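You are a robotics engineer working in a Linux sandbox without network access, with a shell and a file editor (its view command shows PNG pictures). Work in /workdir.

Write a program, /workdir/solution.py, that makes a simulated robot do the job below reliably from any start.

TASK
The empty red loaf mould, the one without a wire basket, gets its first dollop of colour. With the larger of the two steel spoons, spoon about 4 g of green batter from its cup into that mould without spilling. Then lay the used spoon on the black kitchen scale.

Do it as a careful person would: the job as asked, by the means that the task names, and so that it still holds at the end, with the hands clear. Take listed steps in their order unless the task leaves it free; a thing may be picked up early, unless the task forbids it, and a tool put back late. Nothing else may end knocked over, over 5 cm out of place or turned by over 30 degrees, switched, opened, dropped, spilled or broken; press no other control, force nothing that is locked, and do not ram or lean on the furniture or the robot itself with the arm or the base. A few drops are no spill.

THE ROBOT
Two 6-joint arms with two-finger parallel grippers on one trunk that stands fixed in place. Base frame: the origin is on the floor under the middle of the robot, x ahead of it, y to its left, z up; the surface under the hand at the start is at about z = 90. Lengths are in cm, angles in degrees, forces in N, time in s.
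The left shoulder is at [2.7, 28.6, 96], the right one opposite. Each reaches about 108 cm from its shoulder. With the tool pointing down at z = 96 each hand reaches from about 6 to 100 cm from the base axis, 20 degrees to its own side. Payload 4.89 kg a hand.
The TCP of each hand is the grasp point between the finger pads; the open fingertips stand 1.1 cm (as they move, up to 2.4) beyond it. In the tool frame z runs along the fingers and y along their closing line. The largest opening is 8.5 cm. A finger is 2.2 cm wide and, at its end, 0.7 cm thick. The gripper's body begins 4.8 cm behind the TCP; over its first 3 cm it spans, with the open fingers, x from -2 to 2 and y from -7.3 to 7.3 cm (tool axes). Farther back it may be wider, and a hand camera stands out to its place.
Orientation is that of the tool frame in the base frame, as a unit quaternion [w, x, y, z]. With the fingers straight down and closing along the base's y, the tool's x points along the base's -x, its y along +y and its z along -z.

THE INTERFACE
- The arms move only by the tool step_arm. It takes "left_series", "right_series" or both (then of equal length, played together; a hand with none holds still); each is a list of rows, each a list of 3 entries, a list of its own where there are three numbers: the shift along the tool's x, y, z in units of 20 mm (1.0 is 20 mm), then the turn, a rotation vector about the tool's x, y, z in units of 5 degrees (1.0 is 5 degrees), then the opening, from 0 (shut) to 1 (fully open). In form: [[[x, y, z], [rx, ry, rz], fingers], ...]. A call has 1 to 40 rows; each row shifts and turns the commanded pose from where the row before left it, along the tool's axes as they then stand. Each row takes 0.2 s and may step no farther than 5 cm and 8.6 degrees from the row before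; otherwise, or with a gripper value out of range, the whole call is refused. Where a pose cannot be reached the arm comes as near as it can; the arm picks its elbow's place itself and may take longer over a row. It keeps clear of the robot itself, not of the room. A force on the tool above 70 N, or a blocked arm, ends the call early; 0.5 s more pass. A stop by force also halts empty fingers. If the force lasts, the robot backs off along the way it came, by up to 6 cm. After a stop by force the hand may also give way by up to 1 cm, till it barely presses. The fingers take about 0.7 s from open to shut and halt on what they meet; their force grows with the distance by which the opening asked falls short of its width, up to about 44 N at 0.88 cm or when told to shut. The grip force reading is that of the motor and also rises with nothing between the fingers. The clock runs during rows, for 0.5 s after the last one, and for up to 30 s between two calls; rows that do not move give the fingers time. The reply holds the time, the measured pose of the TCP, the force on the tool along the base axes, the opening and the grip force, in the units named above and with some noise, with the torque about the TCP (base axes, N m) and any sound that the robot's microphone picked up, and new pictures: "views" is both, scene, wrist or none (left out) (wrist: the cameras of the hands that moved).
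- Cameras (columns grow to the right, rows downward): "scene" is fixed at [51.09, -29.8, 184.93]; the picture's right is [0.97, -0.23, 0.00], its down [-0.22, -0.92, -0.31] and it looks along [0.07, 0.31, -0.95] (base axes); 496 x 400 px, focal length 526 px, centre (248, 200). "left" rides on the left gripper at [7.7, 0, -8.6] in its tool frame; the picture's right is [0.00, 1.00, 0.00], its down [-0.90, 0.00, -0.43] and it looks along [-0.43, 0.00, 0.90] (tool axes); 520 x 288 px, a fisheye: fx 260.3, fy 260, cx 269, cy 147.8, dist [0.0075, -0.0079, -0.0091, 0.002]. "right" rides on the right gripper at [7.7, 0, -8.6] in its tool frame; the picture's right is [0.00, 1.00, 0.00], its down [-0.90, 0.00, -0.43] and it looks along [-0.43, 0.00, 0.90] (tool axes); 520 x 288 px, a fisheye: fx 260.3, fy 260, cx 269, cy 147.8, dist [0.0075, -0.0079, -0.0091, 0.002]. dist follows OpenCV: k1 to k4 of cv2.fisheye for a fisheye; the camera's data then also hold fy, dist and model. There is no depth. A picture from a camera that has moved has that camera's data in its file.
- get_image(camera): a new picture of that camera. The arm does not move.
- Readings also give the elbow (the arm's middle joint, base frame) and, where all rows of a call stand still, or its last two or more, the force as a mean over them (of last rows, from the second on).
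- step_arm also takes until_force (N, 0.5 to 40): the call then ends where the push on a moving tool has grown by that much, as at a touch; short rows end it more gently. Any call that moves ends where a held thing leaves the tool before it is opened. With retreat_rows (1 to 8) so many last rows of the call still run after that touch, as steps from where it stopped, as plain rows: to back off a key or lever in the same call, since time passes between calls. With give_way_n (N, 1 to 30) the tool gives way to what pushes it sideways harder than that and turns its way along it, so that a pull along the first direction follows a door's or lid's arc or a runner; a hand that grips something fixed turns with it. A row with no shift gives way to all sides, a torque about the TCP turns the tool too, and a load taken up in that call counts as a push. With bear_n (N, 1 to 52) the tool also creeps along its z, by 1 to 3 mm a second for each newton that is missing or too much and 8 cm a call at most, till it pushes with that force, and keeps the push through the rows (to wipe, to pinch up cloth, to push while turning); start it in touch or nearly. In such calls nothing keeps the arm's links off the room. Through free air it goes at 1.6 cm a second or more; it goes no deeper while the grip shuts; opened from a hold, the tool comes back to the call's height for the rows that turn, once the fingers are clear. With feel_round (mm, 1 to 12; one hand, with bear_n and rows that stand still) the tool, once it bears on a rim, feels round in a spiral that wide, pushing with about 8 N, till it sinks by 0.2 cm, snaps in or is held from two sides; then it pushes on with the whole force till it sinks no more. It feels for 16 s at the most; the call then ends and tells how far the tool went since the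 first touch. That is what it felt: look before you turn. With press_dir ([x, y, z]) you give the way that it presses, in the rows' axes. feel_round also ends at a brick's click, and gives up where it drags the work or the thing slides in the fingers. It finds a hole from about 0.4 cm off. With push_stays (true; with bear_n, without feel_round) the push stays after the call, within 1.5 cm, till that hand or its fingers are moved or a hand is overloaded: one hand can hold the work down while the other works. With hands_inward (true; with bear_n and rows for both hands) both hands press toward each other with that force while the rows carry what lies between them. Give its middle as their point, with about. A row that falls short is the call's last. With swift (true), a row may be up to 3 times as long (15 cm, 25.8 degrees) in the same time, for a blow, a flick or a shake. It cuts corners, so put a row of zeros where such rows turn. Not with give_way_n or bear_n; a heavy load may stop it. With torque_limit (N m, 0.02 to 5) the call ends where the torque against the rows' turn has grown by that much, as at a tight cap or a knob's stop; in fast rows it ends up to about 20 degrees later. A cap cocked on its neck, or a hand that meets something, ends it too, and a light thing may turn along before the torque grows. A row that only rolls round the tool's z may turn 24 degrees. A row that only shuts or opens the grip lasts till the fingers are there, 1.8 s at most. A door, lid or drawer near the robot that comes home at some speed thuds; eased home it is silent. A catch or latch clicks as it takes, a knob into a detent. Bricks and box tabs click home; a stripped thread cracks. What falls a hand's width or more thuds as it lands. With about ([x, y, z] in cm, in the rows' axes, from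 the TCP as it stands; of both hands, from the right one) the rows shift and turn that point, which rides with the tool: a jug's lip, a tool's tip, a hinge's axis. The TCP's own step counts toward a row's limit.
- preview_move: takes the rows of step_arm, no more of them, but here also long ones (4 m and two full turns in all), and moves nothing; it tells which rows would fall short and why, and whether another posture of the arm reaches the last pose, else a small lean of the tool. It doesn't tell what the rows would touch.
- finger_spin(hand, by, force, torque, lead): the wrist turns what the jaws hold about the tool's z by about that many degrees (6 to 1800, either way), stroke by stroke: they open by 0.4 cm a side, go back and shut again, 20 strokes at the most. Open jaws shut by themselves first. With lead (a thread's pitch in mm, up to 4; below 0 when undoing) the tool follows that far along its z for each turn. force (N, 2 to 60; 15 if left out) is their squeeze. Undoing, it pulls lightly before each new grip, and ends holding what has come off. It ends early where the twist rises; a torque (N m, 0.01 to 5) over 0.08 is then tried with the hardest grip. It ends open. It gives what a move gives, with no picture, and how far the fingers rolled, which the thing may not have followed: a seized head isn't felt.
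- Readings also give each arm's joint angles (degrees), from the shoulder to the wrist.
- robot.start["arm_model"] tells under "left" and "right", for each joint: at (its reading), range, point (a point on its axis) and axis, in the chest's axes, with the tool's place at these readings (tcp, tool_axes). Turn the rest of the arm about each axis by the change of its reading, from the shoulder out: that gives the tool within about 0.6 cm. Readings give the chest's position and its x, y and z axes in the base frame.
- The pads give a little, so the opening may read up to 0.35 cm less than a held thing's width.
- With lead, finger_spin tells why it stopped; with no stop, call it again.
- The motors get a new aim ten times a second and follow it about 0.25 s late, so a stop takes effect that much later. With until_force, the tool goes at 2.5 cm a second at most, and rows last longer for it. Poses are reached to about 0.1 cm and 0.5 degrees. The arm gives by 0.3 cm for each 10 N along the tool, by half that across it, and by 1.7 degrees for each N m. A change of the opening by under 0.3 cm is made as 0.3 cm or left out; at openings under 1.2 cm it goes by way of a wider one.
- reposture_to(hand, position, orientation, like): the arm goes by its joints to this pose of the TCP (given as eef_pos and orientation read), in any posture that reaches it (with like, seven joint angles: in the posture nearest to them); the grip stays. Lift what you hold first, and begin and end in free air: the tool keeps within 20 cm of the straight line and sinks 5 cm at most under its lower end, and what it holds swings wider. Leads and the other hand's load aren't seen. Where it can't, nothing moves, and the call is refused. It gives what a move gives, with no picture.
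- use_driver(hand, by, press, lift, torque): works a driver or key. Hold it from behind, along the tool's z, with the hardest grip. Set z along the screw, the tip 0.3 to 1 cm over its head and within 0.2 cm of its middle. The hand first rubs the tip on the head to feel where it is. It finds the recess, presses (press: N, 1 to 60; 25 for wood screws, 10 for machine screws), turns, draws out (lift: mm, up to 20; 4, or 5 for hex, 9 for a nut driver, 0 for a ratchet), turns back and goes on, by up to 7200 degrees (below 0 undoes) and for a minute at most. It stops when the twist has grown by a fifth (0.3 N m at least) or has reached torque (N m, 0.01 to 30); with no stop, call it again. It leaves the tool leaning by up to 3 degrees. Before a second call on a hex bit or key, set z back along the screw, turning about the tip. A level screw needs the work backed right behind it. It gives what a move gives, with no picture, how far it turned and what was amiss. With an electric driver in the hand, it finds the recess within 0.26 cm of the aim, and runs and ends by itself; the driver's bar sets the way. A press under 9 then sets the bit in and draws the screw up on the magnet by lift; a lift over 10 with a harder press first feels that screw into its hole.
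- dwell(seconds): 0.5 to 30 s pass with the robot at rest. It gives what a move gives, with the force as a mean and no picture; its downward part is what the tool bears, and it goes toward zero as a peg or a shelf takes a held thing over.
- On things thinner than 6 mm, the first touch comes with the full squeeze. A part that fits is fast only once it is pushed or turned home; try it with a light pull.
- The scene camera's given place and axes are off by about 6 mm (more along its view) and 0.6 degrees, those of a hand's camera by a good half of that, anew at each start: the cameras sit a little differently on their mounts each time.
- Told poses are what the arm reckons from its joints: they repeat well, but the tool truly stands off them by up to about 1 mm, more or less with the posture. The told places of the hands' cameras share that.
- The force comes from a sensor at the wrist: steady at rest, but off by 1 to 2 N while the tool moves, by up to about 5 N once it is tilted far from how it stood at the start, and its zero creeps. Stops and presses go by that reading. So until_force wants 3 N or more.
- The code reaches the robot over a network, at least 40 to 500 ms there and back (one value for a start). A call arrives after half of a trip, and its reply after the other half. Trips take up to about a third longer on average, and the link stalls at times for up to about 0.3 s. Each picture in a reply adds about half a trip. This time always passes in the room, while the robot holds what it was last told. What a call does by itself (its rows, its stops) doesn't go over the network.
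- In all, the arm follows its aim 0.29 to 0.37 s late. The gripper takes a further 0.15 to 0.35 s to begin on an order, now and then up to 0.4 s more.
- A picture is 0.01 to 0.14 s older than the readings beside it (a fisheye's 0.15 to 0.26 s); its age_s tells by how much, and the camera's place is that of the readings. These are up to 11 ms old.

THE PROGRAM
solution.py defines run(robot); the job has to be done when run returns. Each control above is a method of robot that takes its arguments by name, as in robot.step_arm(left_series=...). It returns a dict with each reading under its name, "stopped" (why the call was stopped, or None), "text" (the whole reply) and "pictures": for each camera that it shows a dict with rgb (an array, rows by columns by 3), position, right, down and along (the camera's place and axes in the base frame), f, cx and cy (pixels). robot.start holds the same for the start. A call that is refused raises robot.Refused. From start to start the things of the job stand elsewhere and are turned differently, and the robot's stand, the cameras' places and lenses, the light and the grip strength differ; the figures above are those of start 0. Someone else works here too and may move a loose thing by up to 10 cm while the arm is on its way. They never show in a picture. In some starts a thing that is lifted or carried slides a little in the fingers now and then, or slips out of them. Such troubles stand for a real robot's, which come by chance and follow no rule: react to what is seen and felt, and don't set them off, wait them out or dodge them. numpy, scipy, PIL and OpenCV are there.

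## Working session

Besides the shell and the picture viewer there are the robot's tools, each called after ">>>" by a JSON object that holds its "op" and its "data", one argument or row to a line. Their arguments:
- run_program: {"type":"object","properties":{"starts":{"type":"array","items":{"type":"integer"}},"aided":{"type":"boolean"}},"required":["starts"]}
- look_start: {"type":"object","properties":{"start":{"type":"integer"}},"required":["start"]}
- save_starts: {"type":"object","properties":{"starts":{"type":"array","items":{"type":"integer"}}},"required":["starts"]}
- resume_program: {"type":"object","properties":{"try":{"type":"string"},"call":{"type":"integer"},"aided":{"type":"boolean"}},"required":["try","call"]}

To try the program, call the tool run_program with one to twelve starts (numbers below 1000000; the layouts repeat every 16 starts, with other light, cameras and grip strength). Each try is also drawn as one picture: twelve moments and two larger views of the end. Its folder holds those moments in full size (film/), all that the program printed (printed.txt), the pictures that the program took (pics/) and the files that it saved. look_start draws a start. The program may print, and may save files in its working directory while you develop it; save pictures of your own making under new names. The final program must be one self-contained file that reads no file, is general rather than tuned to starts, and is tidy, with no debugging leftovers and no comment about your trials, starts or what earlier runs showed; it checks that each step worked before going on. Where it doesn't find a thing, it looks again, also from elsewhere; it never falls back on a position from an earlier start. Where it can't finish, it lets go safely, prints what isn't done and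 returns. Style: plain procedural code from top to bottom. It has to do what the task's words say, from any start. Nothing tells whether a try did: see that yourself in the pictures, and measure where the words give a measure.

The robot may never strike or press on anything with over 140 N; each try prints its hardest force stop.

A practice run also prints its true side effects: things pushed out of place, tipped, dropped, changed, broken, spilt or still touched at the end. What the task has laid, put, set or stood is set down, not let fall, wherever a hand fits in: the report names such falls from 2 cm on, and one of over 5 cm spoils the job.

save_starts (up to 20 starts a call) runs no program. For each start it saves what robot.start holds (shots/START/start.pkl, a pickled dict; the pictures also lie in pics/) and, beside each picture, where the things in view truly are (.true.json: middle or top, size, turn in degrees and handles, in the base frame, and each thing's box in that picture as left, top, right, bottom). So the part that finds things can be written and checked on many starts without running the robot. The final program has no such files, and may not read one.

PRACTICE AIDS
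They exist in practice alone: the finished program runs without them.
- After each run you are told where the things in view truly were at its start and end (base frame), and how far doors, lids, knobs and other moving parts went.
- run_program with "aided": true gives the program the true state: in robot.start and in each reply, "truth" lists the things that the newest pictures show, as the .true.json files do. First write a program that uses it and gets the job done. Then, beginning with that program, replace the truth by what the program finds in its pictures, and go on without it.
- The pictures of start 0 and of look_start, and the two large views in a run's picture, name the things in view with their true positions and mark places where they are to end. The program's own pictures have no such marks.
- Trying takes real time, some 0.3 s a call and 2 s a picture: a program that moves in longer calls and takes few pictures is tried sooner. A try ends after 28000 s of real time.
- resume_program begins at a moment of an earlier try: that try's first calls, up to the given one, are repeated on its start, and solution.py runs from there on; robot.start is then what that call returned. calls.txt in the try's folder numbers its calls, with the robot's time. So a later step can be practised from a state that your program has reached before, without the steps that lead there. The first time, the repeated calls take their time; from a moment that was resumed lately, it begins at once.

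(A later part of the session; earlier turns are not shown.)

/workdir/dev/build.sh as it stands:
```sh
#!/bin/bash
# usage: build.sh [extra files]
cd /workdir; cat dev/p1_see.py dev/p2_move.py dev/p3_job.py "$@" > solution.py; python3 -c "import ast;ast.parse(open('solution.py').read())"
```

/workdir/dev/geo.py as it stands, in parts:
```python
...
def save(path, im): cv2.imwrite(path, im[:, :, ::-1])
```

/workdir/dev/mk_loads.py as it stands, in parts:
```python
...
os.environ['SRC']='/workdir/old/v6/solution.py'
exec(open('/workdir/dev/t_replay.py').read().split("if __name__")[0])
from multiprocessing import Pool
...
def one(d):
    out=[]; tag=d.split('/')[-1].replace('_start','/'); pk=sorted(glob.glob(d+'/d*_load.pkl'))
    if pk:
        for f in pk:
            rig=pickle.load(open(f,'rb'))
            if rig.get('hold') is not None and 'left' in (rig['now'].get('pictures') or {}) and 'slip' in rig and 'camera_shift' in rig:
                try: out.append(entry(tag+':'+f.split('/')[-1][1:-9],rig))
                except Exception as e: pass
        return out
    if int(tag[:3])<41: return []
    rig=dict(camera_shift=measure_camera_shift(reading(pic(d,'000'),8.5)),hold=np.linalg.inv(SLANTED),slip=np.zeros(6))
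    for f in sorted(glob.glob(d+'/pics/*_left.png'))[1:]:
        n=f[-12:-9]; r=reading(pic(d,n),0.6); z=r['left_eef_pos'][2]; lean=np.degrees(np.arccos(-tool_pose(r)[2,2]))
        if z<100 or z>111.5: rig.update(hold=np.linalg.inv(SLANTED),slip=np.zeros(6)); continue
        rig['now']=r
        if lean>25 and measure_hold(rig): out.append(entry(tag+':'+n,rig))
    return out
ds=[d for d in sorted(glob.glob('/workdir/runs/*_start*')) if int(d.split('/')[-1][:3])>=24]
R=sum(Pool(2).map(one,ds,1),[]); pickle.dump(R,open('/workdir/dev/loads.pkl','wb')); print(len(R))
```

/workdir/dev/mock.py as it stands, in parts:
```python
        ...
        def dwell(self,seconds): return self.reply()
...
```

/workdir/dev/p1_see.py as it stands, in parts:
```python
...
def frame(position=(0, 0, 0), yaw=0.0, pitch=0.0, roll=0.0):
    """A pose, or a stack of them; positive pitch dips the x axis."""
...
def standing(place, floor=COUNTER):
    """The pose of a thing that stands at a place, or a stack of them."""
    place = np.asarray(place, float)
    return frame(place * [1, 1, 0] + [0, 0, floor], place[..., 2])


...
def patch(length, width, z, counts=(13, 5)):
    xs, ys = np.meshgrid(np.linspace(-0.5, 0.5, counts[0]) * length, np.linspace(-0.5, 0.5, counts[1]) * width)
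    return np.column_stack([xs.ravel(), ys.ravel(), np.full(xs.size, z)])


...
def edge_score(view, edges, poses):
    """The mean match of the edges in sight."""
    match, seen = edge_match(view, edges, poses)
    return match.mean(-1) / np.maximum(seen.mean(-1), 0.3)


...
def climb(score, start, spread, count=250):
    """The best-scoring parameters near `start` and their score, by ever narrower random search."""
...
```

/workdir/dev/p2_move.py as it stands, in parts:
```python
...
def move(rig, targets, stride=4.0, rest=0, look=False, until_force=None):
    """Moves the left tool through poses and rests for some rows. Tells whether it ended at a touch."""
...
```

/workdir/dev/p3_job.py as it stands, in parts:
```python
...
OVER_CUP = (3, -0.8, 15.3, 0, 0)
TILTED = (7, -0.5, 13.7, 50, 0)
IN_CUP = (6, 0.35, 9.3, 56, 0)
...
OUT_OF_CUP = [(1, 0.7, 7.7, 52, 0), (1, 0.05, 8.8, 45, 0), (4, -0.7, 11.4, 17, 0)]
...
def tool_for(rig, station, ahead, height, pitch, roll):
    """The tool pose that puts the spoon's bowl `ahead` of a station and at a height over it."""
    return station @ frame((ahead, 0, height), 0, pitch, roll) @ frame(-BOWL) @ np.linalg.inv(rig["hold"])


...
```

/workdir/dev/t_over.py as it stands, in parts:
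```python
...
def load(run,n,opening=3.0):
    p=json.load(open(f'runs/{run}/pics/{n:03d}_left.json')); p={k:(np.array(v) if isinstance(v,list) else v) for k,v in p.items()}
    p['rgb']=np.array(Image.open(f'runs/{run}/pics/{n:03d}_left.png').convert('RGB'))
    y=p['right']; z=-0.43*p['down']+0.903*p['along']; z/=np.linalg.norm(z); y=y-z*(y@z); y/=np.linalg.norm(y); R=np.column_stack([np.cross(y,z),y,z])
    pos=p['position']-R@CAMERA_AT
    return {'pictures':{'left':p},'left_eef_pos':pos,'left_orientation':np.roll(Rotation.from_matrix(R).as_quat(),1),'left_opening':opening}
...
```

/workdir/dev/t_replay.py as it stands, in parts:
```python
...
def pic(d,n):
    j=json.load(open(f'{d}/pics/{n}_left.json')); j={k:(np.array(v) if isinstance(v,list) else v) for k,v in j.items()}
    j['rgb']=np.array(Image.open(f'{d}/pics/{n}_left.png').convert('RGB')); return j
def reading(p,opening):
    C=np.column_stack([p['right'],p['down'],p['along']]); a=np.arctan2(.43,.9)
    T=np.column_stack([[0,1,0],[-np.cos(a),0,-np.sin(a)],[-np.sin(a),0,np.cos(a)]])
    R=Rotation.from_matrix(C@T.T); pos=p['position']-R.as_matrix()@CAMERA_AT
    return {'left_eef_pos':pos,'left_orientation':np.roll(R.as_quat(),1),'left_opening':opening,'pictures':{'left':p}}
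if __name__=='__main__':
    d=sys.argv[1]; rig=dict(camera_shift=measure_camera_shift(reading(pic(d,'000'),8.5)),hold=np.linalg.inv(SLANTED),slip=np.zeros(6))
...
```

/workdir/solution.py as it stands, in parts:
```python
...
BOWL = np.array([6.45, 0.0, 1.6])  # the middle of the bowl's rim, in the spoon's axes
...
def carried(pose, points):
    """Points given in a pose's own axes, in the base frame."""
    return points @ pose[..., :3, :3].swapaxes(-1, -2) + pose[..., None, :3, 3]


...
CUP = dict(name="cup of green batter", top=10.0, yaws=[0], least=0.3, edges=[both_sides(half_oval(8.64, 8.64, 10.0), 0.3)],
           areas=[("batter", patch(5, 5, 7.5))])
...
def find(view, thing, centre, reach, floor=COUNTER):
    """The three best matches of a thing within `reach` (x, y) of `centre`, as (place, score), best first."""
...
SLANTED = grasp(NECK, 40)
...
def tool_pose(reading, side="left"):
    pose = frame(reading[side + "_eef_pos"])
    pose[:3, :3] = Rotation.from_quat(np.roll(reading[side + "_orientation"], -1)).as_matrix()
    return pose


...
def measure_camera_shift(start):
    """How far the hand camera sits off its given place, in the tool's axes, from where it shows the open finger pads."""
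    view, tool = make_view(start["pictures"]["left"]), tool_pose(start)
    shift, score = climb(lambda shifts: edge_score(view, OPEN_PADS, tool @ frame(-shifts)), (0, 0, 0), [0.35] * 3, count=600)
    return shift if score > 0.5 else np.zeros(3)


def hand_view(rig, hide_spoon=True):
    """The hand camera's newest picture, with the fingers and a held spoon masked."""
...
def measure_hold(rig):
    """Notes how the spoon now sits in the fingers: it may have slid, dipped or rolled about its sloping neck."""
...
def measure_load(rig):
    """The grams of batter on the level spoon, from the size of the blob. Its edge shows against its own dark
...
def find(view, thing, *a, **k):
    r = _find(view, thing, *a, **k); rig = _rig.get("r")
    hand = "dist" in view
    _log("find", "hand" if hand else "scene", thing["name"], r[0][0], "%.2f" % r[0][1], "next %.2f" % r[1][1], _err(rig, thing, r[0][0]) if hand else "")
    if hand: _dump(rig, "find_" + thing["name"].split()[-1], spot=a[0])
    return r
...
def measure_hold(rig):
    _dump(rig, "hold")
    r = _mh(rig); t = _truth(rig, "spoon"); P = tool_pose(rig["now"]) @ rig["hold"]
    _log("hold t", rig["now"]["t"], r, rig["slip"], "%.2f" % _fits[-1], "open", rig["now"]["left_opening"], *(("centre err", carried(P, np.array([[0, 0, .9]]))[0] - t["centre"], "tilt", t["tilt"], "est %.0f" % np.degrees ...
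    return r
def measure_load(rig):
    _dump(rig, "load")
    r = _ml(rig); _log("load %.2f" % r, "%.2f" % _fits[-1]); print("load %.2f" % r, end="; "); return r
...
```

```bash
cd /workdir && cat > dev/j_all.py <<'E'
import sys, glob, pickle, os
os.environ['SRC']='/workdir/old/v7/solution.py'
exec(open('/workdir/dev/t_replay.py').read().split("if __name__")[0])
from multiprocessing import Pool
cv2.setNumThreads(1)
def one(d):
    out=[]; tag=d.split('/')[-1].replace('_start','/')
    if not os.path.exists(d+'/pics/000_left.json'): return []
    rig=dict(camera_shift=measure_camera_shift(reading(pic(d,'000'),8.5)),hold=np.linalg.inv(SLANTED),slip=np.zeros(6))
    for f in sorted(glob.glob(d+'/pics/*_left.png'))[1:]:
        n=f[-12:-9]; p=pic(d,n); r=reading(p,0.6); z=r['left_eef_pos'][2]; lean=np.degrees(np.arccos(-tool_pose(r)[2,2]))
        if z<100 or z>111.5: rig.update(hold=np.linalg.inv(SLANTED),slip=np.zeros(6)); continue
        rig['now']=r
        if lean>25 and measure_hold(rig):
            P=tool_pose(r)@rig['hold']; b=carried(P,BOWL[None])[0]
            pl,sc=find(hand_view(rig),CUP,b,(6,6))[0]
            if sc>.3: out.append(dict(tag=tag,n=int(n),t=p.get('t'),cup=pl[:2],sc=sc,bowl=b,yaw=np.degrees(np.arctan2(P[1,0],P[0,0])),slip=rig['slip'].copy(),g=measure_load(rig),tool=tool_pose(r)))
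    return out
ds=[d for d in sorted(glob.glob('/workdir/runs/*_start*')) if int(d.split('/')[-1][:3]) in (41,42,44,45,47,48,52)]
R=Pool(2).map(one,ds,1); pickle.dump(R,open('/workdir/dev/jumps.pkl','wb')); print(len(R))
E
time OMP_NUM_THREADS=1 timeout 570 python3 dev/j_all.py; cat runs/052_start2030/pics/175_left.json
```

```text
67
{"position": [64.71, 9.55, 104.67], "right": [-0.998, -0.0634, -0.0016], "down": [-0.058, 0.9009, 0.4303], "along": [-0.0259, 0.4295, -0.9027], "f": 260.3, "cx": 269.0, "cy": 147.8, "fy": 260.0, "dist": [0.0075, -0.0079, -0.0091, 0.002], "model": "fisheye", "age_s": 0.193}
real	2m22.040s
user	4m28.682s
sys	0m10.856s
```

```bash
cd /workdir && cat > dev/j_show.py <<'E'
import pickle,numpy as np
np.set_printoptions(precision=2,suppress=True,linewidth=200)
R=pickle.load(open('/workdir/dev/jumps.pkl','rb')); n=0; small=[]
for T in R:
    k=0
    for a,b in zip(T,T[1:]):
        u=np.array([np.cos(np.radians(a['yaw'])),np.sin(np.radians(a['yaw']))]); M=np.array([u,[-u[1],u[0]]])
        if b['n']-a['n'] in (3,) and np.linalg.norm(a['cup']-a['bowl'][:2])<2 and np.linalg.norm(a['bowl']-b['bowl'])<1.5 or (b['n']-a['n']<=4 and b['n']-a['n']>=3 and np.linalg.norm(a['cup']-a['bowl'][:2])<2):
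            n+=1;k+=1; d=M@(b['cup']-a['cup'])
            if np.linalg.norm(d)>.3: print(a['tag'],a['n'],'dip',k,'jump',d,'aim',M@(a['cup']-a['bowl'][:2]),'yaw %.0f'%a['yaw'],'g %.1f -> %.1f'%(a['g'],b['g']),'slip',a['slip'][[0,4,5]],b['slip'][[0,4,5]],'cup',a['cup'])
            else: small.append(d)
print(n,np.mean(small,0),np.std(small,0))
E
python3 dev/j_show.py
```

```text
047/2008 61 dip 2 jump [0.96 0.39] aim [0.64 0.09] yaw -102 g 5.3 -> 4.7 slip [ -0.22  -3.17 -20.45] [ -0.22  -3.17 -20.45] cup [65.71  7.96]
048/2016 58 dip 1 jump [2.92 0.62] aim [0.74 0.3 ] yaw -114 g 3.6 -> 4.6 slip [-0.23  1.22 13.5 ] [-0.23  1.22 13.5 ] cup [ 60.85 -10.47]
19 [-0.   -0.01] [0.05 0.08]
```

```bash
cd /workdir && python3 - <<'E'
import pickle,numpy as np
np.set_printoptions(precision=2,suppress=True,linewidth=200)
R=pickle.load(open('/workdir/dev/jumps.pkl','rb')); n=0; small=[]; gaps=[]
for T in R:
    k=0
    for a,b in zip(T,T[1:]):
        u=np.array([np.cos(np.radians(a['yaw'])),np.sin(np.radians(a['yaw']))]); M=np.array([u,[-u[1],u[0]]])
        if np.linalg.norm(a['cup']-a['bowl'][:2])<2 and np.linalg.norm(a['bowl']-b['bowl'])<2 and b['n']-a['n']<8:
            gaps.append(b['n']-a['n']); d=M@(b['cup']-a['cup'])
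            if b['n']-a['n']>1: n+=1;k+=1
            if np.linalg.norm(d)>.3: print(a['tag'],a['n'],b['n'],'dip',k,'jump',d,'aim',M@(a['cup']-a['bowl'][:2]),'yaw %.0f'%a['yaw'],'g %.1f -> %.1f'%(a['g'],b['g']),'slip',a['slip'][[0,4,5]],b['slip'][[0,4,5]],'cup',a['cup'])
            else: small.append(d)
print(n,np.bincount(gaps),np.mean(small,0),np.std(small,0), sum(map(len,R)))
for e in R[-1]: print(e['tag'],e['n'],e['cup'],e['bowl'],'%.1f'%e['g'])
E
```

```text
047/2008 61 65 dip 3 jump [0.96 0.39] aim [0.64 0.09] yaw -102 g 5.3 -> 4.7 slip [ -0.22  -3.17 -20.45] [ -0.22  -3.17 -20.45] cup [65.71  7.96]
048/2016 58 62 dip 2 jump [2.92 0.62] aim [0.74 0.3 ] yaw -114 g 3.6 -> 4.6 slip [-0.23  1.22 13.5 ] [-0.23  1.22 13.5 ] cup [ 60.85 -10.47]
048/2030 323 324 dip 12 jump [-0.32 -0.07] aim [ 0.89 -0.18] yaw -112 g 1.4 -> 1.4 slip [-0.29 -1.72 11.96] [-0.29 -1.72 11.96] cup [61.64 -7.28]
048/2030 324 326 dip 13 jump [0.33 0.08] aim [ 0.59 -0.1 ] yaw -112 g 1.4 -> 0.0 slip [-0.29 -1.72 11.96] [-0.29 -1.72 11.96] cup [61.69 -6.95]
34 [ 0 14 11  8 11  4] [-0. -0.] [0.08 0.06] 67
052/2030 209 [ 59.92 -10.12] [ 61.73  -5.77 104.91] 1.5
```

```bash
cd /workdir && python3 - <<'E'
s=open('dev/j_all.py').read()
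s=s.replace("pl,sc=find(hand_view(rig),CUP,b,(6,6))[0]\n            if sc>.3:","V=hand_view(rig); G=patch(11,11,0,(56,56))+[b[0],b[1],0]; S=lambda p: edge_score(V,CUP['edges'][0],standing(p)); pl,sc=climb(S,G[S(G).argmax()],[.15,.15,0],100)\n            if sc>.6:")
open('dev/j_all.py','w').write(s)
E
time OMP_NUM_THREADS=1 timeout 570 python3 dev/j_all.py; cat > dev/j_show.py <<'E'
import pickle,numpy as np
np.set_printoptions(precision=2,suppress=True,linewidth=200)
R=pickle.load(open('/workdir/dev/jumps.pkl','rb')); n=0; small=[]; gaps=[]; A=[]
for T in R:
    k=0
    for a,b in zip(T,T[1:]):
        u=np.array([np.cos(np.radians(a['yaw'])),np.sin(np.radians(a['yaw']))]); M=np.array([u,[-u[1],u[0]]])
        if np.linalg.norm(a['cup']-a['bowl'][:2])<2 and np.linalg.norm(a['bowl']-b['bowl'])<2 and 1<b['n']-a['n']<8:
            gaps.append(b['n']-a['n']); d=M@(b['cup']-a['cup']); n+=1;k+=1
            if np.linalg.norm(d)>.3: print(a['tag'],int(a['tag'][4:])%16,a['n'],b['n'],'dip',k,'jump',d,'aim',M@(a['cup']-a['bowl'][:2]),'yaw %.0f'%a['yaw'],'g %.1f -> %.1f'%(a['g'],b['g']),'slip',a['slip'][[0,4,5]],b['slip'][[0,4,5]],'cup',a['cup'])
            else: small.append(d); A.append([*M@(a['cup']-a['bowl'][:2]),a['yaw'],a['g'],b['g'],a['slip'][5]])
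print(n,np.bincount(gaps),np.mean(small,0),np.std(small,0), sum(map(len,R))); print(np.percentile(A,[5,25,50,75,95],axis=0))
E
python3 dev/j_show.py
```

```text
67
042/117 5 118 122 dip 2 jump [ 1.22 -0.07] aim [0.93 0.14] yaw -93 g 4.5 -> 2.6 slip [0. 0. 0.] [0. 0. 0.] cup [63.19 17.91]
042/117 5 128 131 dip 4 jump [ 0.84 -0.34] aim [1.02 0.13] yaw -94 g 4.6 -> 3.8 slip [0. 0. 0.] [0. 0. 0.] cup [63.03 16.64]
045/1146 10 78 81 dip 3 jump [ 0.92 -0.18] aim [0.8  0.09] yaw -107 g 4.7 -> 4.5 slip [0. 0. 0.] [0. 0. 0.] cup [55.88  4.86]
045/1150 14 58 62 dip 5 jump [ 0.27 -0.14] aim [0.58 0.12] yaw -111 g 4.8 -> 4.7 slip [-0.31  0.27 15.68] [-0.26  0.47 35.17] cup [61.92 -7.05]
047/2006 6 42 46 dip 1 jump [ 2.41 -0.62] aim [ 0.87 -0.15] yaw -96 g 0.0 -> 2.3 slip [0. 0. 0.] [0. 0. 0.] cup [66.73 12.26]
047/2008 8 61 65 dip 4 jump [0.91 0.42] aim [0.64 0.1 ] yaw -102 g 5.3 -> 4.7 slip [ -0.22  -3.17 -20.45] [ -0.22  -3.17 -20.45] cup [65.72  7.96]
048/2016 0 58 62 dip 3 jump [2.92 0.92] aim [0.72 0.01] yaw -114 g 3.6 -> 4.6 slip [-0.23  1.22 13.5 ] [-0.23  1.22 13.5 ] cup [ 60.58 -10.34]
048/2029 13 24 29 dip 1 jump [ 2.6  -0.25] aim [ 0.75 -0.  ] yaw -96 g 0.0 -> 2.4 slip [0. 0. 0.] [0. 0. 0.] cup [66.03 11.95]
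052/2030 14 203 207 dip 1 jump [ 3.22 -0.59] aim [ 0.6  -0.21] yaw -111 g 0.0 -> 1.5 slip [0. 0. 0.] [ 0.49 -3.42 18.62] cup [61.64 -7.25]
168 [ 0  0 30 21 82 35] [ 0. -0.] [0.05 0.06] 290
[[   0.48   -0.43 -113.91    0.      2.45   -2.13]
 [   0.66   -0.2  -109.46    0.      3.53    0.  ]
 [   0.77   -0.07 -106.51    2.68    4.03    0.  ]
 [   0.89    0.06  -97.78    4.47    4.55   11.96]
 [   1.04    0.23  -92.7     5.75    5.82   15.68]]
real	2m52.809s
user	5m29.770s
sys	0m5.605s
```

```bash
cd /workdir && cat runs/047_start2001/printed.txt runs/047_start2002/printed.txt runs/047_start2003/printed.txt runs/047_start2005/printed.txt; tr '\n' ';' < runs/047_start2003/calls.txt; echo; ls runs/047_start2003/pics | grep png | tr '\n' ' '; python3 - <<'E'
import pickle,numpy as np
R=pickle.load(open('/workdir/dev/jumps.pkl','rb'))
for T in R:
    for e in T:
        if e['tag'] in('047/2003','047/2001'): print(e['tag'],e['n'],e['cup'].round(1),e['bowl'].round(1),round(e['yaw']),round(e['g'],1))
E
tr '\n' ';' < runs/047_start2001/calls.txt
```

```text
Setback: the spoon is no longer where it was seen
The spoon holds about 4.0 g of batter.
The batter is in the mould and the spoon lies on the scale.
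The spoon holds about 4.0 g of batter.
The batter is in the mould and the spoon lies on the scale.
Setback: the spoon has turned on its side in the fingers
Setback: the spoon has slipped out of the fingers
The spoon holds about 4.3 g of batter.
The batter is in the mould and the spoon lies on the scale.
The spoon holds about 4.0 g of batter.
The batter is in the mould and the spoon lies on the scale.
1 3.6 s step_arm;2 3.7 s get_image;3 11.6 s step_arm;4 12.5 s get_image;5 17.8 s step_arm;6 18.8 s get_image;7 21.3 s step_arm;8 21.7 s get_image;9 29.0 s step_arm;10 32.2 s step_arm;11 34.0 s step_arm;12 38.0 s step_arm;13 38.9 s step_arm;14 41.0 s step_arm;15 42.4 s step_arm;16 43.1 s step_arm;17 44.2 s dwell;18 46.3 s step_arm;19 48.2 s step_arm;20 50.6 s step_arm;21 52.2 s get_image;22 54.0 s step_arm;23 55.3 s step_arm;24 57.6 s step_arm;25 59.8 s step_arm;26 61.7 s step_arm;27 63.2 s step_arm;28 65.2 s step_arm;29 68.1 s step_arm;30 69.8 s step_arm;31 73.9 s step_arm;32 74.8 s step_arm;33 77.0 s step_arm;34 78.3 s step_arm;35 79.4 s step_arm;36 83.9 s step_arm;37 86.8 s step_arm;38 89.2 s step_arm;39 93.3 s step_arm;40 97.5 s step_arm;41 106.9 s step_arm;42 110.4 s step_arm;43 112.8 s step_arm;44 116.1 s step_arm;45 118.2 s step_arm;46 121.9 s step_arm;47 123.0 s dwell;48 125.1 s step_arm;49 127.0 s step_arm;50 129.4 s step_arm;
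000_left.png 000_right.png 000_scene.png 002_scene.png 003_left.png 005_scene.png 006_left.png 008_scene.png 009_left.png 010_scene.png 011_left.png 014_left.png 026_left.png 027_scene.png 036_left.png 038_left.png 045_left.png 046_left.png 051_left.png 052_left.png 056_left.png 057_left.png 059_left.png 066_left.png 047/2001 50 [70.1 10.7] [ 70.3  12.  105.1] -95 0.0
047/2001 54 [70.1 10.8] [ 70.2  11.7 105.4] -96 4.0
047/2003 46 [72.1 10. ] [ 72.4  11.  105.3] -96 0.0
047/2003 51 [72.2 10. ] [ 72.3  10.9 105.3] -95 4.3
1 3.6 s step_arm;2 3.9 s get_image;3 12.4 s step_arm;4 13.6 s get_image;5 19.5 s step_arm;6 20.9 s get_image;7 23.7 s step_arm;8 24.5 s get_image;9 33.0 s step_arm;10 34.6 s get_image;11 40.0 s step_arm;12 42.0 s step_arm;13 46.4 s step_arm;14 47.6 s step_arm;15 50.0 s step_arm;16 51.6 s step_arm;17 54.1 s step_arm;18 58.0 s step_arm;19 59.3 s dwell;20 61.7 s step_arm;21 63.9 s step_arm;22 67.4 s step_arm;23 70.6 s step_arm;24 72.7 s step_arm;25 74.9 s step_arm;26 77.0 s step_arm;27 79.6 s step_arm;28 82.3 s step_arm;29 85.7 s step_arm;30 87.7 s step_arm;31 92.1 s step_arm;32 93.3 s step_arm;33 95.6 s step_arm;34 97.3 s step_arm;35 98.7 s step_arm;36 103.9 s step_arm;37 107.2 s step_arm;38 109.9 s step_arm;39 114.3 s step_arm;40 118.8 s step_arm;41 128.6 s step_arm;42 132.5 s step_arm;43 135.1 s step_arm;44 138.7 s step_arm;45 141.4 s step_arm;46 145.4 s step_arm;47 146.7 s dwell;48 148.9 s step_arm;49 151.2 s step_arm;50 153.8 s step_arm;
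```

```bash
cd /workdir && cat > dev/z3.py <<'E'


# ---- from the hover over the cup: strokes offset fore and aft
np.set_printoptions(precision=2, suppress=True, linewidth=200)
def run(robot):
    rig = dict(robot=robot, now=robot.start, fingers=0.0, hold=np.linalg.inv(SLANTED), places={}, slip=np.zeros(6), camera_shift=np.zeros(3))
    P = tool_pose(robot.start) @ rig["hold"]; yaw = np.degrees(np.arctan2(P[1, 0], P[0, 0]))
    def truth(name="cup of green batter"):
        return next((t for t in rig["now"]["truth"] if t["name"] == name), None)
    move(rig, [], look=True)
    print(truth(), truth("spoon"), "est", carried(P, np.array([[0, 0, .9]])))
    def go(keys, off, **k):
        keys = np.array(keys); steps = [np.linspace(a[1:], b[1:], int(b[0]) + 1)[1:] for a, b in zip(keys, keys[1:])]
        move(rig, [tool_for(rig, station @ frame(off), *v) for v in np.vstack(steps)], **k)
    def show(tag):
        c = truth(); n = rig["now"]
        print("  ", tag, c and (carried(np.linalg.inv(station), np.array([c["centre"]]))[0] - [0, 0, 5], c.get("tilt")), "F", n["left_contact_force"], end="")
    D = (3, 0.9, 6.45, 56, 0)
    for off in PLAN:
        station = standing([*truth()["centre"][:2], yaw]); off = (*off, 0)
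        move(rig, [tool_for(rig, station @ frame(off), *OVER_CUP[1:])])
        print(off, end="")
        go([OVER_CUP, TILTED], off, rest=1); go([TILTED, IN_CUP], off, rest=2)
        go([IN_CUP, D], off, look=True); show("down")
        go([D, *OUT_OF_CUP, OVER_CUP], off, look=True); show("out")
        print(" load %.1f" % measure_load(rig), "open", rig["now"]["left_opening"])

PLAN = [(0.4, 0), (-0.4, 0), (0.8, 0), (-0.8, 0), (1.2, 0), (-1.2, 0), (0, 0.7), (0, -0.7)]
E
dev/build.sh dev/z3.py
```

```text
(no output)
```

>>> {"op": "resume_program", "data": {
  "try": "047_start2001",
  "call": 36,
  "aided": true
}}

```text
start 2001: the program ran to its end; ended at 204 s after 41 calls; force stops 0; side effects: spilled 5 ml or g; dessert spoon is still touched; something was spilt; picture: runs/053_start2001/film.png
truly, at the start (base frame, cm): spoon middle [78.7, 62.1, 90.9], turned -85.0 degrees; cup of green batter middle [70.3, 10.9, 95.0], turned -167.0 degrees; empty loaf mould middle [83.8, 6.6, 94.7], turned 93.0 degrees; kitchen scale pan top [76.8, -22.0, 91.8], turned -90.0 degrees; kitchen scale tare button middle [66.4, -27.5, 91.9], slid to -0.0 (shut 0.0, open 0.2); kitchen scale middle [75.0, -22.0, 90.9], turned -90.0 degrees
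truly, at the end (base frame, cm): spoon middle [70.3, 17.7, 104.6], turned -95.0 degrees; cup of green batter middle [70.2, 10.5, 95.0], turned -166.0 degrees; empty loaf mould middle [83.8, 6.6, 94.7], turned 93.0 degrees; kitchen scale pan top [76.8, -22.0, 91.8], turned -90.0 degrees; pink spatula spoon middle [91.2, 35.8, 90.4], turned -47.0 degrees; wire basket middle [106.4, 10.2, 95.7], turned -79.0 degrees; rainbow soap loaf middle [106.5, 10.0, 95.2]; loaf mould middle [106.5, 10.0, 95.3], turned -79.0 degrees; kitchen scale middle [75.0, -22.0, 90.9], turned -90.0 degrees
truly, parts that move: kitchen scale tare button slides from 0 (shut) to 2 (open) mm: -0 at the start, -0 to -0 on the way, -0 at the end; top left drawer unit drawer slides from 0 (shut) to 475 (open) mm: 0 at the start, 0 to 0 on the way, 0 at the end; dial turns from 0 (shut) to 355 (open) degrees: 0 at the start, 0 to 0 on the way, 0 at the end; second left drawer unit drawer slides from 0 (shut) to 475 (open) mm: 0 at the start, 0 to 0 on the way, 0 at the end; hot plate stir dial turns from 0 (shut) to 180 (open) degrees: 0 at the start, 0 to 0 on the way, 0 at the end
{'name': 'cup of green batter', 'centre': [70.3, 10.9, 95.0], 'size': [8.8, 8.6, 10.0], 'yaw': -167.0, 'tilt': 0, 'foot_top_z': [90.0, 100.0]} {'name': 'spoon', 'centre': [71.1, 18.3, 104.4], 'size': [18.9, 3.9, 1.8], 'yaw': -95.0, 'tilt': 5, 'foot_top_z': [103.4, 105.5], 'handles': [[71.3, 20.9, 104.4]]} est [[ 71.07  18.34 104.42]]
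(0.4, 0, 0)   down (array([0., 0., 0.]), 0) F [-0.3, 0.3, 0.0]   out (array([0., 0., 0.]), 0) F [0.1, -0.1, -0.6] load 4.3 open 0.65
(-0.4, 0, 0)   down (array([0., 0., 0.]), 0) F [-0.4, -0.2, 0.2]   out (array([0., 0., 0.]), 0) F [0.9, -0.3, -0.8] load 3.9 open 0.65
(0.8, 0, 0)   down (array([0., 0., 0.]), 0) F [-0.1, 0.3, 0.2]   out (array([0., 0., 0.]), 0) F [1.7, 0.0, -0.8] load 4.4 open 0.65
(-0.8, 0, 0)   down (array([0., 0., 0.]), 0) F [-0.1, 0.0, 1.2]   out (array([0., 0., 0.]), 0) F [0.4, 0.1, -1.1] load 3.8 open 0.65
(1.2, 0, 0)   down (array([ 0.41, -0.06,  0.  ]), 0) F [-0.4, 0.9, -0.2]   out (array([ 0.41, -0.06,  0.  ]), 0) F [0.6, 0.1, -1.1] load 4.3 open 0.65
(-1.2, 0, 0)   down (array([-0.,  0.,  0.]), 0) F [-0.2, 0.3, 2.6]   out (array([-0.,  0.,  0.]), 0) F [1.1, -0.2, -1.1] load 4.0 open 0.65
(0, 0.7, 0)   down (array([-0.,  0.,  0.]), 0) F [-0.1, -0.7, 0.1]   out (array([-0.,  0.,  0.]), 0) F [1.0, -0.4, -0.4] load 4.1 open 0.65
(0, -0.7, 0)   down (array([-0.,  0.,  0.]), 0) F [0.3, 0.0, -0.7]   out (array([-0.,  0.,  0.]), 0) F [0.7, 0.1, -0.9] load 4.8 open 0.65
```

```bash
cd /workdir && for d in runs/04[124578]_start*; do s=$(grep -c -E "slipped|on its side|rolled" $d/printed.txt); m=$(grep -c -E "no longer" $d/printed.txt); echo -n "${d:5}:s$s,m$m  "; done; echo; for d in 047_start2006 048_start2029 049_start2029 050_start2029 051_start2029; do echo == $d; cat runs/$d/printed.txt; done; tr '\n' ';' < runs/047_start2006/calls.txt;  echo; tr '\n' ';' < runs/048_start2029/calls.txt
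```

```text
041_start122:s0,m0  041_start123:s0,m0  041_start124:s0,m1  041_start125:s0,m0  041_start126:s0,m1  041_start127:s0,m1  042_start112:s0,m0  042_start113:s1,m0  042_start114:s0,m0  042_start115:s0,m0  042_start116:s0,m0  042_start117:s2,m1  042_start118:s0,m1  042_start119:s0,m0  042_start120:s0,m1  042_start121:s0,m1  044_start128:s0,m0  044_start129:s0,m0  044_start130:s0,m1  044_start131:s0,m0  044_start132:s0,m0  044_start133:s0,m1  044_start134:s0,m0  044_start135:s0,m0  044_start136:s0,m1  044_start137:s0,m0  044_start138:s0,m0  044_start139:s0,m0  045_start1140:s0,m1  045_start1141:s3,m0  045_start1142:s2,m0  045_start1143:s0,m1  045_start1144:s0,m1  045_start1145:s0,m0  045_start1146:s1,m1  045_start1147:s0,m1  045_start1148:s0,m0  045_start1149:s0,m0  045_start1150:s1,m0  045_start1151:s1,m1  047_start2000:s3,m1  047_start2001:s0,m1  047_start2002:s0,m0  047_start2003:s2,m0  047_start2004:s0,m0  047_start2005:s0,m0  047_start2006:s0,m0  047_start2007:s0,m0  047_start2008:s2,m1  047_start2009:s0,m1  047_start2010:s0,m0  047_start2011:s0,m0  048_start2012:s0,m0  048_start2013:s2,m0  048_start2014:s0,m0  048_start2015:s3,m1  048_start2016:s0,m1  048_start2017:s1,m1  048_start2018:s1,m1  048_start2019:s0,m0  048_start2028:s2,m0  048_start2029:s0,m0  048_start2030:s11,m0  048_start2031:s3,m1  
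== 047_start2006
The spoon holds about 4.6 g of batter.
The batter is in the mould and the spoon lies on the scale.
== 048_start2029
The spoon holds about 4.2 g of batter.
The batter is in the mould and the spoon lies on the scale.
== 049_start2029
station [66.   12.04 89.96] [-96.7   -0.05  -0.12] joints [19.0, 26.1, 0.0, 71.9, 94.5, 105.6, 102.6]
whole t 68.2 bowl [-0.75 -0.03 15.4 ] F [0.1, -0.1, -1.7] cup (array([ 1.28, -0.26,  5.04]), -170.0, 0)
== 050_start2029
station [66.   12.04 89.96] [-96.7   -0.05  -0.12] joints [19.0, 26.1, 0.0, 71.9, 94.5, 105.6, 102.6]
start t 63.9 bowl [ 0.35 -0.    9.3 ] F [-0.7, -0.5, 0.4] cup (array([-0.07,  0.09,  5.04]), -167.0, 0)
down t 65.6 bowl [ 0.97 -0.04  6.44] F [-0.3, -0.3, 0.3] cup (array([-0.07,  0.09,  5.04]), -167.0, 0)
rested t 67.5 bowl [ 0.94 -0.05  6.47] F [-0.2, -0.6, 0.5] cup (array([-0.07,  0.09,  5.04]), -167.0, 0)
half out t 69.0 bowl [0.07 0.03 8.82] F [-0.6, -0.6, -0.7] cup (array([-0.07,  0.09,  5.04]), -167.0, 0)
out t 71.6 bowl [-0.87  0.06 15.33] F [0.0, -0.6, -1.9] cup (array([-0.07,  0.09,  5.04]), -167.0, 0)
== 051_start2029
station [66.   12.04 89.96] [-96.7   -0.05  -0.12] joints [19.0, 26.1, 0.0, 71.9, 94.5, 105.6, 102.6]
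N cup [-0.48  0.14  5.04] -167.0 load 5.1 open 0.63
O cup [0. 0. 5.] -167.0 load 3.8 open 0.63
N cup [0. 0. 5.] -167.0 load 3.5 open 0.63
O cup [0. 0. 5.] -167.0 load 3.4 open 0.63
N cup [0. 0. 5.] -167.0 load 3.5 open 0.59
O cup [0. 0. 5.] -167.0 load 4.1 open 0.59
N cup [-0.1  -0.01  5.  ] -167.0 load 3.5 open 0.59
Traceback (most recent call last):
  File "solution.py", line 958, in run
    if i: go(K[:2], rest=1); go(K[1:3], rest=2)
                             ~~^^^^^^^^^^^^^^^^
  File "solution.py", line 949, in go
    move(rig, [tool_for(rig, station, *v) for v in np.vstack(steps)], **k)
    ~~~~^^^^^^^^^^^^^^^^^^^^^^^^^^^^^^^^^^^^^^^^^^^^^^^^^^^^^^^^^^^^^^^^^^
  File "solution.py", line 383, in move
    raise Setback("the spoon has slipped out of the fingers")
<run_path>.Setback: the spoon has slipped out of the fingers
1 3.5 s step_arm;2 3.9 s get_image;3 12.0 s step_arm;4 13.1 s get_image;5 18.9 s step_arm;6 20.1 s get_image;7 23.4 s step_arm;8 24.1 s get_image;9 29.9 s step_arm;10 31.8 s get_image;11 37.4 s step_arm;12 39.3 s step_arm;13 43.6 s step_arm;14 44.8 s step_arm;15 47.2 s step_arm;16 48.8 s step_arm;17 51.7 s step_arm;18 55.5 s step_arm;19 56.9 s dwell;20 59.0 s step_arm;21 61.1 s step_arm;22 68.7 s step_arm;23 72.2 s step_arm;24 74.3 s step_arm;25 78.6 s step_arm;26 79.8 s step_arm;27 82.1 s step_arm;28 83.7 s step_arm;29 85.0 s step_arm;30 89.0 s step_arm;31 92.3 s step_arm;32 94.9 s step_arm;33 99.2 s step_arm;34 101.4 s step_arm;35 104.8 s step_arm;36 108.0 s step_arm;37 111.4 s step_arm;38 114.0 s step_arm;39 118.3 s step_arm;40 120.7 s step_arm;41 124.2 s step_arm;42 126.7 s step_arm;43 131.1 s step_arm;44 133.5 s step_arm;45 136.9 s step_arm;46 139.5 s step_arm;47 143.9 s step_arm;48 148.4 s step_arm;49 158.1 s step_arm;50 161.8 s step_arm;51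 164.3 s step_arm;52 168.1 s step_arm;53 170.5 s step_arm;54 174.2 s step_arm;55 175.6 s dwell;56 177.9 s step_arm;57 180.1 s step_arm;58 183.0 s step_arm;
1 3.3 s step_arm;2 3.5 s get_image;3 11.7 s step_arm;4 12.7 s get_image;5 18.5 s step_arm;6 19.6 s get_image;7 22.8 s step_arm;8 23.4 s get_image;9 30.6 s step_arm;10 37.0 s step_arm;11 41.1 s step_arm;12 43.0 s step_arm;13 47.1 s step_arm;14 49.1 s step_arm;15 51.3 s step_arm;16 52.8 s step_arm;17 54.1 s step_arm;18 58.1 s step_arm;19 61.5 s step_arm;20 63.9 s step_arm;21 68.2 s step_arm;22 70.4 s step_arm;23 73.5 s step_arm;24 76.6 s step_arm;25 79.9 s step_arm;26 82.3 s step_arm;27 86.6 s step_arm;28 88.8 s step_arm;29 92.1 s step_arm;30 94.6 s step_arm;31 98.8 s step_arm;32 101.4 s step_arm;33 104.5 s step_arm;34 107.0 s step_arm;35 111.2 s step_arm;36 113.5 s step_arm;37 116.5 s step_arm;38 119.0 s step_arm;39 123.2 s step_arm;40 127.7 s step_arm;41 137.2 s step_arm;42 140.9 s step_arm;43 143.9 s step_arm;44 147.8 s step_arm;45 150.0 s step_arm;46 154.4 s step_arm;47 155.6 s dwell;48 157.7 s step_arm;49 159.7 s step_arm;50 162.2 s step_arm;
```

```bash
cd /workdir && python3 - <<'E'
from PIL import Image,ImageDraw
import numpy as np
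C=[('047_start2006',42,46),('048_start2029',24,29),('042_start117',118,122),('045_start1146',78,81),('052_start2030',203,207),('047_start2001',50,54)]
W=Image.new('RGB',(6*270,2*480))
for k,(d,*ns) in enumerate(C):
    for j,n in enumerate(ns):
        im=Image.open(f'runs/{d}/pics/{n:03d}_left.png').convert('RGB'); im=Image.fromarray(np.clip(np.array(im)*1.3,0,255).astype(np.uint8)).crop((222,55,312,215)).resize((270,480),Image.BICUBIC); dr=ImageDraw.Draw(im)
        for y in range(0,480,60): dr.line((0,y,270,y),fill=(255,255,0))
        dr.line((135,0,135,480),fill=(255,255,0)); dr.text((2,2),f'{d} {n}',fill=(255,0,0)); W.paste(im,(270*k,480*j))
W.save('v/a.png')
E
```

```text
(no output)
```

View /workdir/v/a.png

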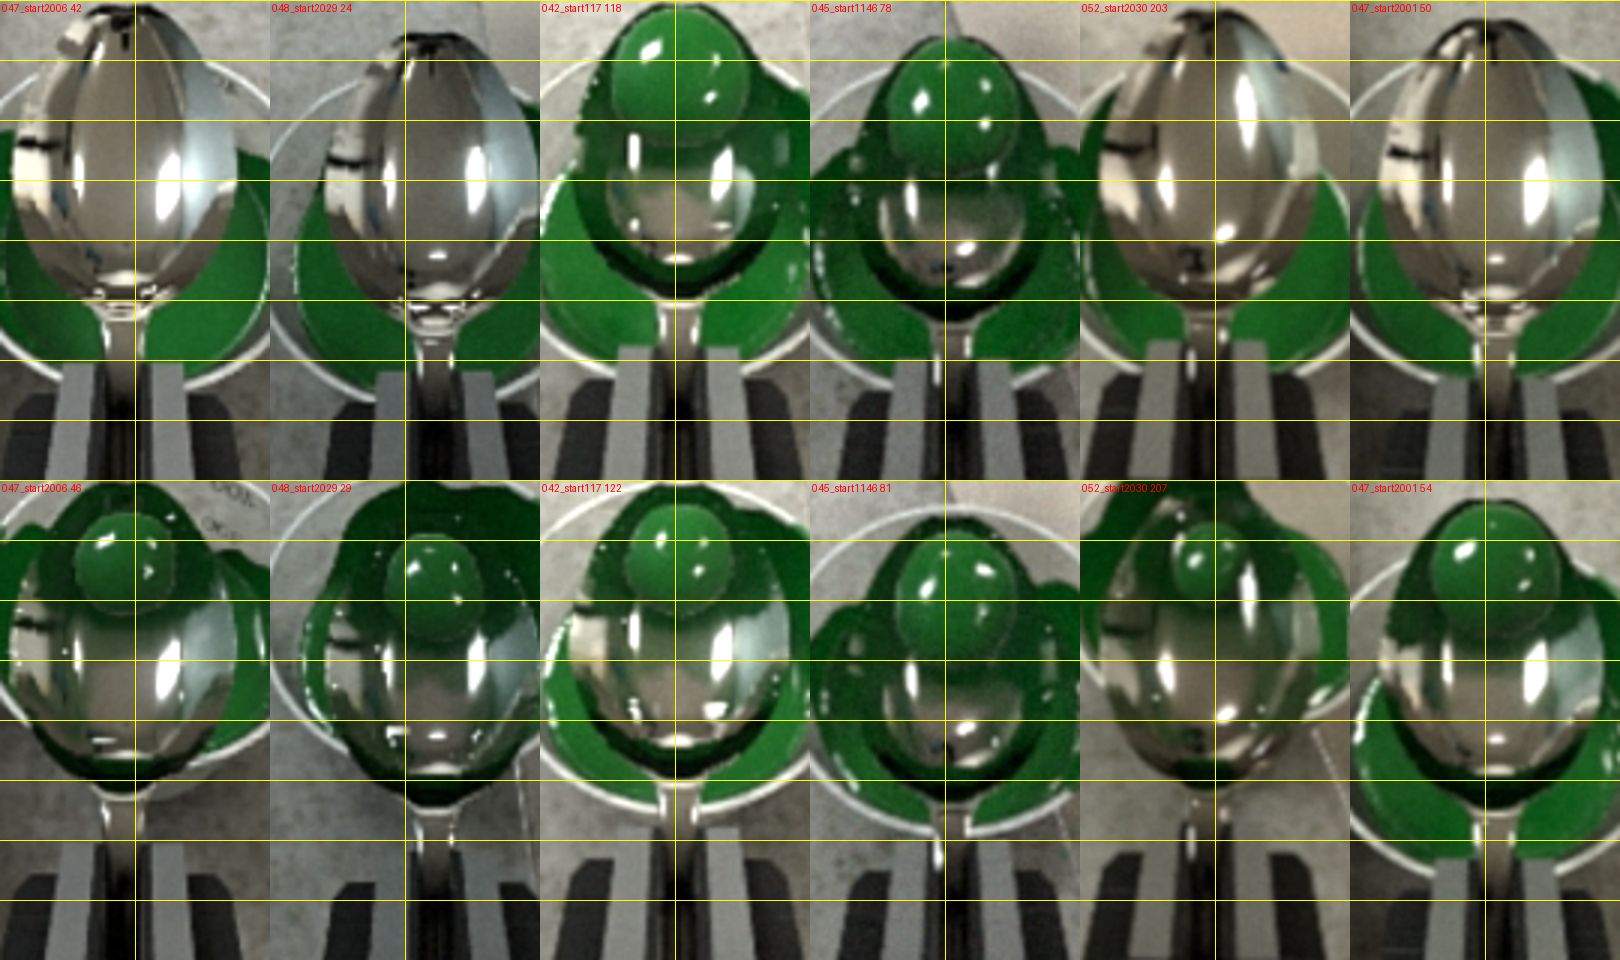

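```bash
cd /workdir && ls runs/049_start2029/film runs/053_start2001/film; cat runs/049_start2029/calls.txt | tail -5; tail -25 runs/049_start2029/solution.py
```

```text
runs/049_start2029/film:
00_0s.png
01_12s.png
02_18s.png
03_18s.png
04_31s.png
05_37s.png
06_43s.png
07_49s.png
08_58s.png
09_58s.png
10_64s.png
11_69s.png

runs/053_start2001/film:
00_0s.png
01_20s.png
02_46s.png
03_58s.png
04_77s.png
05_88s.png
06_106s.png
07_119s.png
08_142s.png
09_161s.png
10_191s.png
11_204s.png
18 58.1 s step_arm
19 61.5 s step_arm
20 63.9 s step_arm
21 68.2 s step_arm
22 68.4 s get_image
    laid = let_go(rig)
    if not rig["served"]:
        print("Not done: spooning the batter into the mould.")
    if not laid:
        print("Not done: laying the spoon on the scale.")


# ---- from inside the cup (after the enter call): the last call of the dip, in pieces
np.set_printoptions(precision=2, suppress=True, linewidth=200)
def run(robot):
    rig = dict(robot=robot, now=robot.start, fingers=0.0, hold=np.linalg.inv(SLANTED), places={}, slip=np.zeros(6))
    station = tool_pose(robot.start) @ np.linalg.inv(tool_for(rig, np.eye(4), *IN_CUP[1:]))
    print("station", station[:3, 3], Rotation.from_matrix(station[:3, :3]).as_euler("ZYX", degrees=True), "joints", robot.start["left_joint angles"])
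    def show(tag):
        r = robot.get_image(camera="left"); T = {t["name"]: t for t in r["truth"]}; c = T.get("cup of green batter"); n = rig["now"]
        b = carried(np.linalg.inv(station) @ tool_pose(n) @ rig["hold"], BOWL[None])[0]
        print(tag, "t", n["t"], "bowl", b, "F", n["left_contact_force"], "cup", c and (carried(np.linalg.inv(station), np.array([c["centre"]]))[0], c["yaw"], c.get("tilt")))
    def go(keys, **k):
        keys = np.array(keys); steps = [np.linspace(a[1:], b[1:], int(b[0]) + 1)[1:] for a, b in zip(keys, keys[1:])]
        move(rig, [tool_for(rig, station, *v) for v in np.vstack(steps)], **k)
    D = (3, 0.9, 6.45, 56, 0)
    exec(PLAN)
PLAN = """
go([IN_CUP, D, D, *OUT_OF_CUP, OVER_CUP], look=True); show("whole")
"""
```

View /workdir/runs/049_start2029/film.png

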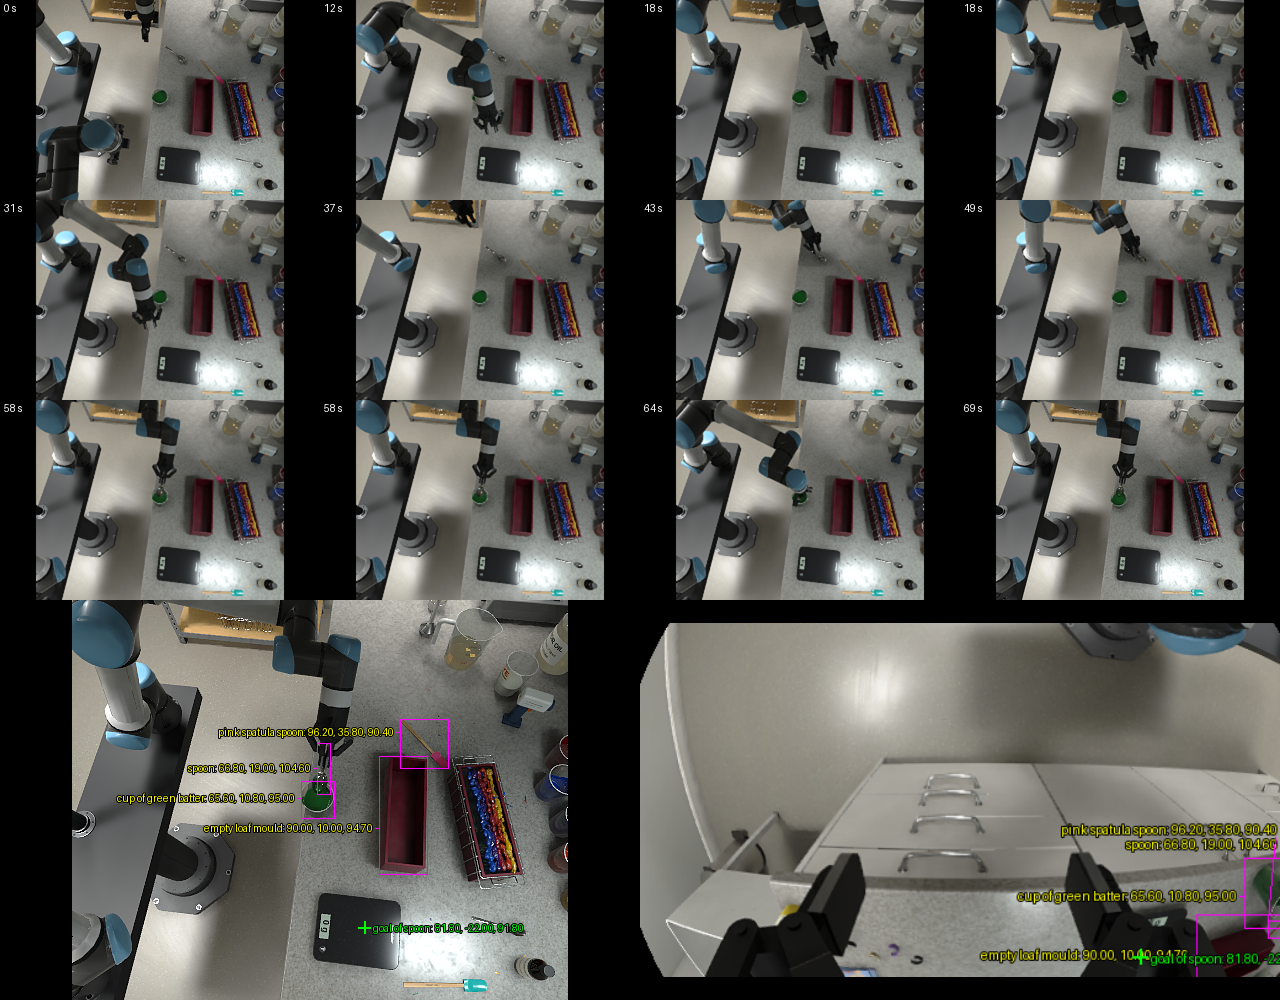

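```bash
cd /workdir && tail -20 runs/049_start2029/solution.py | sed -n '/^# ---- from/,$p' > /tmp/z; (echo; echo; cat /tmp/z) > dev/z4.py; python3 - <<'E'
s=open('/workdir/dev/z4.py').read()
s=s[:s.index('PLAN = """')]+'''PLAN = """
rig["camera_shift"] = np.zeros(3)
robot.dwell(seconds=5)
go([IN_CUP, D, D, *OUT_OF_CUP, OVER_CUP], look=True); show("whole after 5 s"); print(measure_load(rig))
"""
'''
open('/workdir/dev/z4.py','w').write(s)
E
cat dev/z4.py; dev/build.sh dev/z4.py
```

```text
# ---- from inside the cup (after the enter call): the last call of the dip, in pieces
np.set_printoptions(precision=2, suppress=True, linewidth=200)
def run(robot):
    rig = dict(robot=robot, now=robot.start, fingers=0.0, hold=np.linalg.inv(SLANTED), places={}, slip=np.zeros(6))
    station = tool_pose(robot.start) @ np.linalg.inv(tool_for(rig, np.eye(4), *IN_CUP[1:]))
    print("station", station[:3, 3], Rotation.from_matrix(station[:3, :3]).as_euler("ZYX", degrees=True), "joints", robot.start["left_joint angles"])
    def show(tag):
        r = robot.get_image(camera="left"); T = {t["name"]: t for t in r["truth"]}; c = T.get("cup of green batter"); n = rig["now"]
        b = carried(np.linalg.inv(station) @ tool_pose(n) @ rig["hold"], BOWL[None])[0]
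        print(tag, "t", n["t"], "bowl", b, "F", n["left_contact_force"], "cup", c and (carried(np.linalg.inv(station), np.array([c["centre"]]))[0], c["yaw"], c.get("tilt")))
    def go(keys, **k):
        keys = np.array(keys); steps = [np.linspace(a[1:], b[1:], int(b[0]) + 1)[1:] for a, b in zip(keys, keys[1:])]
        move(rig, [tool_for(rig, station, *v) for v in np.vstack(steps)], **k)
    D = (3, 0.9, 6.45, 56, 0)
    exec(PLAN)
PLAN = """
rig["camera_shift"] = np.zeros(3)
robot.dwell(seconds=5)
go([IN_CUP, D, D, *OUT_OF_CUP, OVER_CUP], look=True); show("whole after 5 s"); print(measure_load(rig))
"""
```

>>> {"op": "resume_program", "data": {
  "try": "048_start2029",
  "call": 20,
  "aided": true
}}

```text
start 2029: the program ran to its end; ended at 74 s after 3 calls; force stops 0; side effects: spilled 5 ml or g; dessert spoon is still touched; something was spilt; picture: runs/054_start2029/film.png
truly, at the start (base frame, cm): spoon middle [72.0, 46.1, 90.9], turned -38.0 degrees; cup of green batter middle [66.1, 12.1, 95.0], turned -167.0 degrees; empty loaf mould middle [90.0, 10.0, 94.7], turned -90.0 degrees; kitchen scale pan top [81.8, -22.0, 91.8], turned -90.0 degrees; kitchen scale tare button middle [71.4, -27.5, 91.9], slid to -0.0 (shut 0.0, open 0.2); kitchen scale middle [80.0, -22.0, 90.9], turned -90.0 degrees
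truly, at the end (base frame, cm): spoon middle [66.9, 19.1, 104.6], turned -97.0 degrees; cup of green batter middle [66.1, 12.1, 95.0], turned -167.0 degrees; empty loaf mould middle [90.0, 10.0, 94.7], turned -90.0 degrees; kitchen scale pan top [81.8, -22.0, 91.8], turned -90.0 degrees; pink spatula spoon middle [96.2, 35.8, 90.4], turned -47.0 degrees
truly, parts that move: kitchen scale tare button slides from 0 (shut) to 2 (open) mm: -0 at the start, -0 to -0 on the way, -0 at the end
station [66.   12.04 89.96] [-96.7   -0.05  -0.12] joints [19.0, 26.1, 0.0, 71.9, 94.5, 105.6, 102.6]
whole after 5 s t 73.9 bowl [-0.81  0.02 15.33] F [0.4, -0.3, -1.6] cup (array([-0.07,  0.09,  5.04]), -167.0, 0)
4.001837817093606
```

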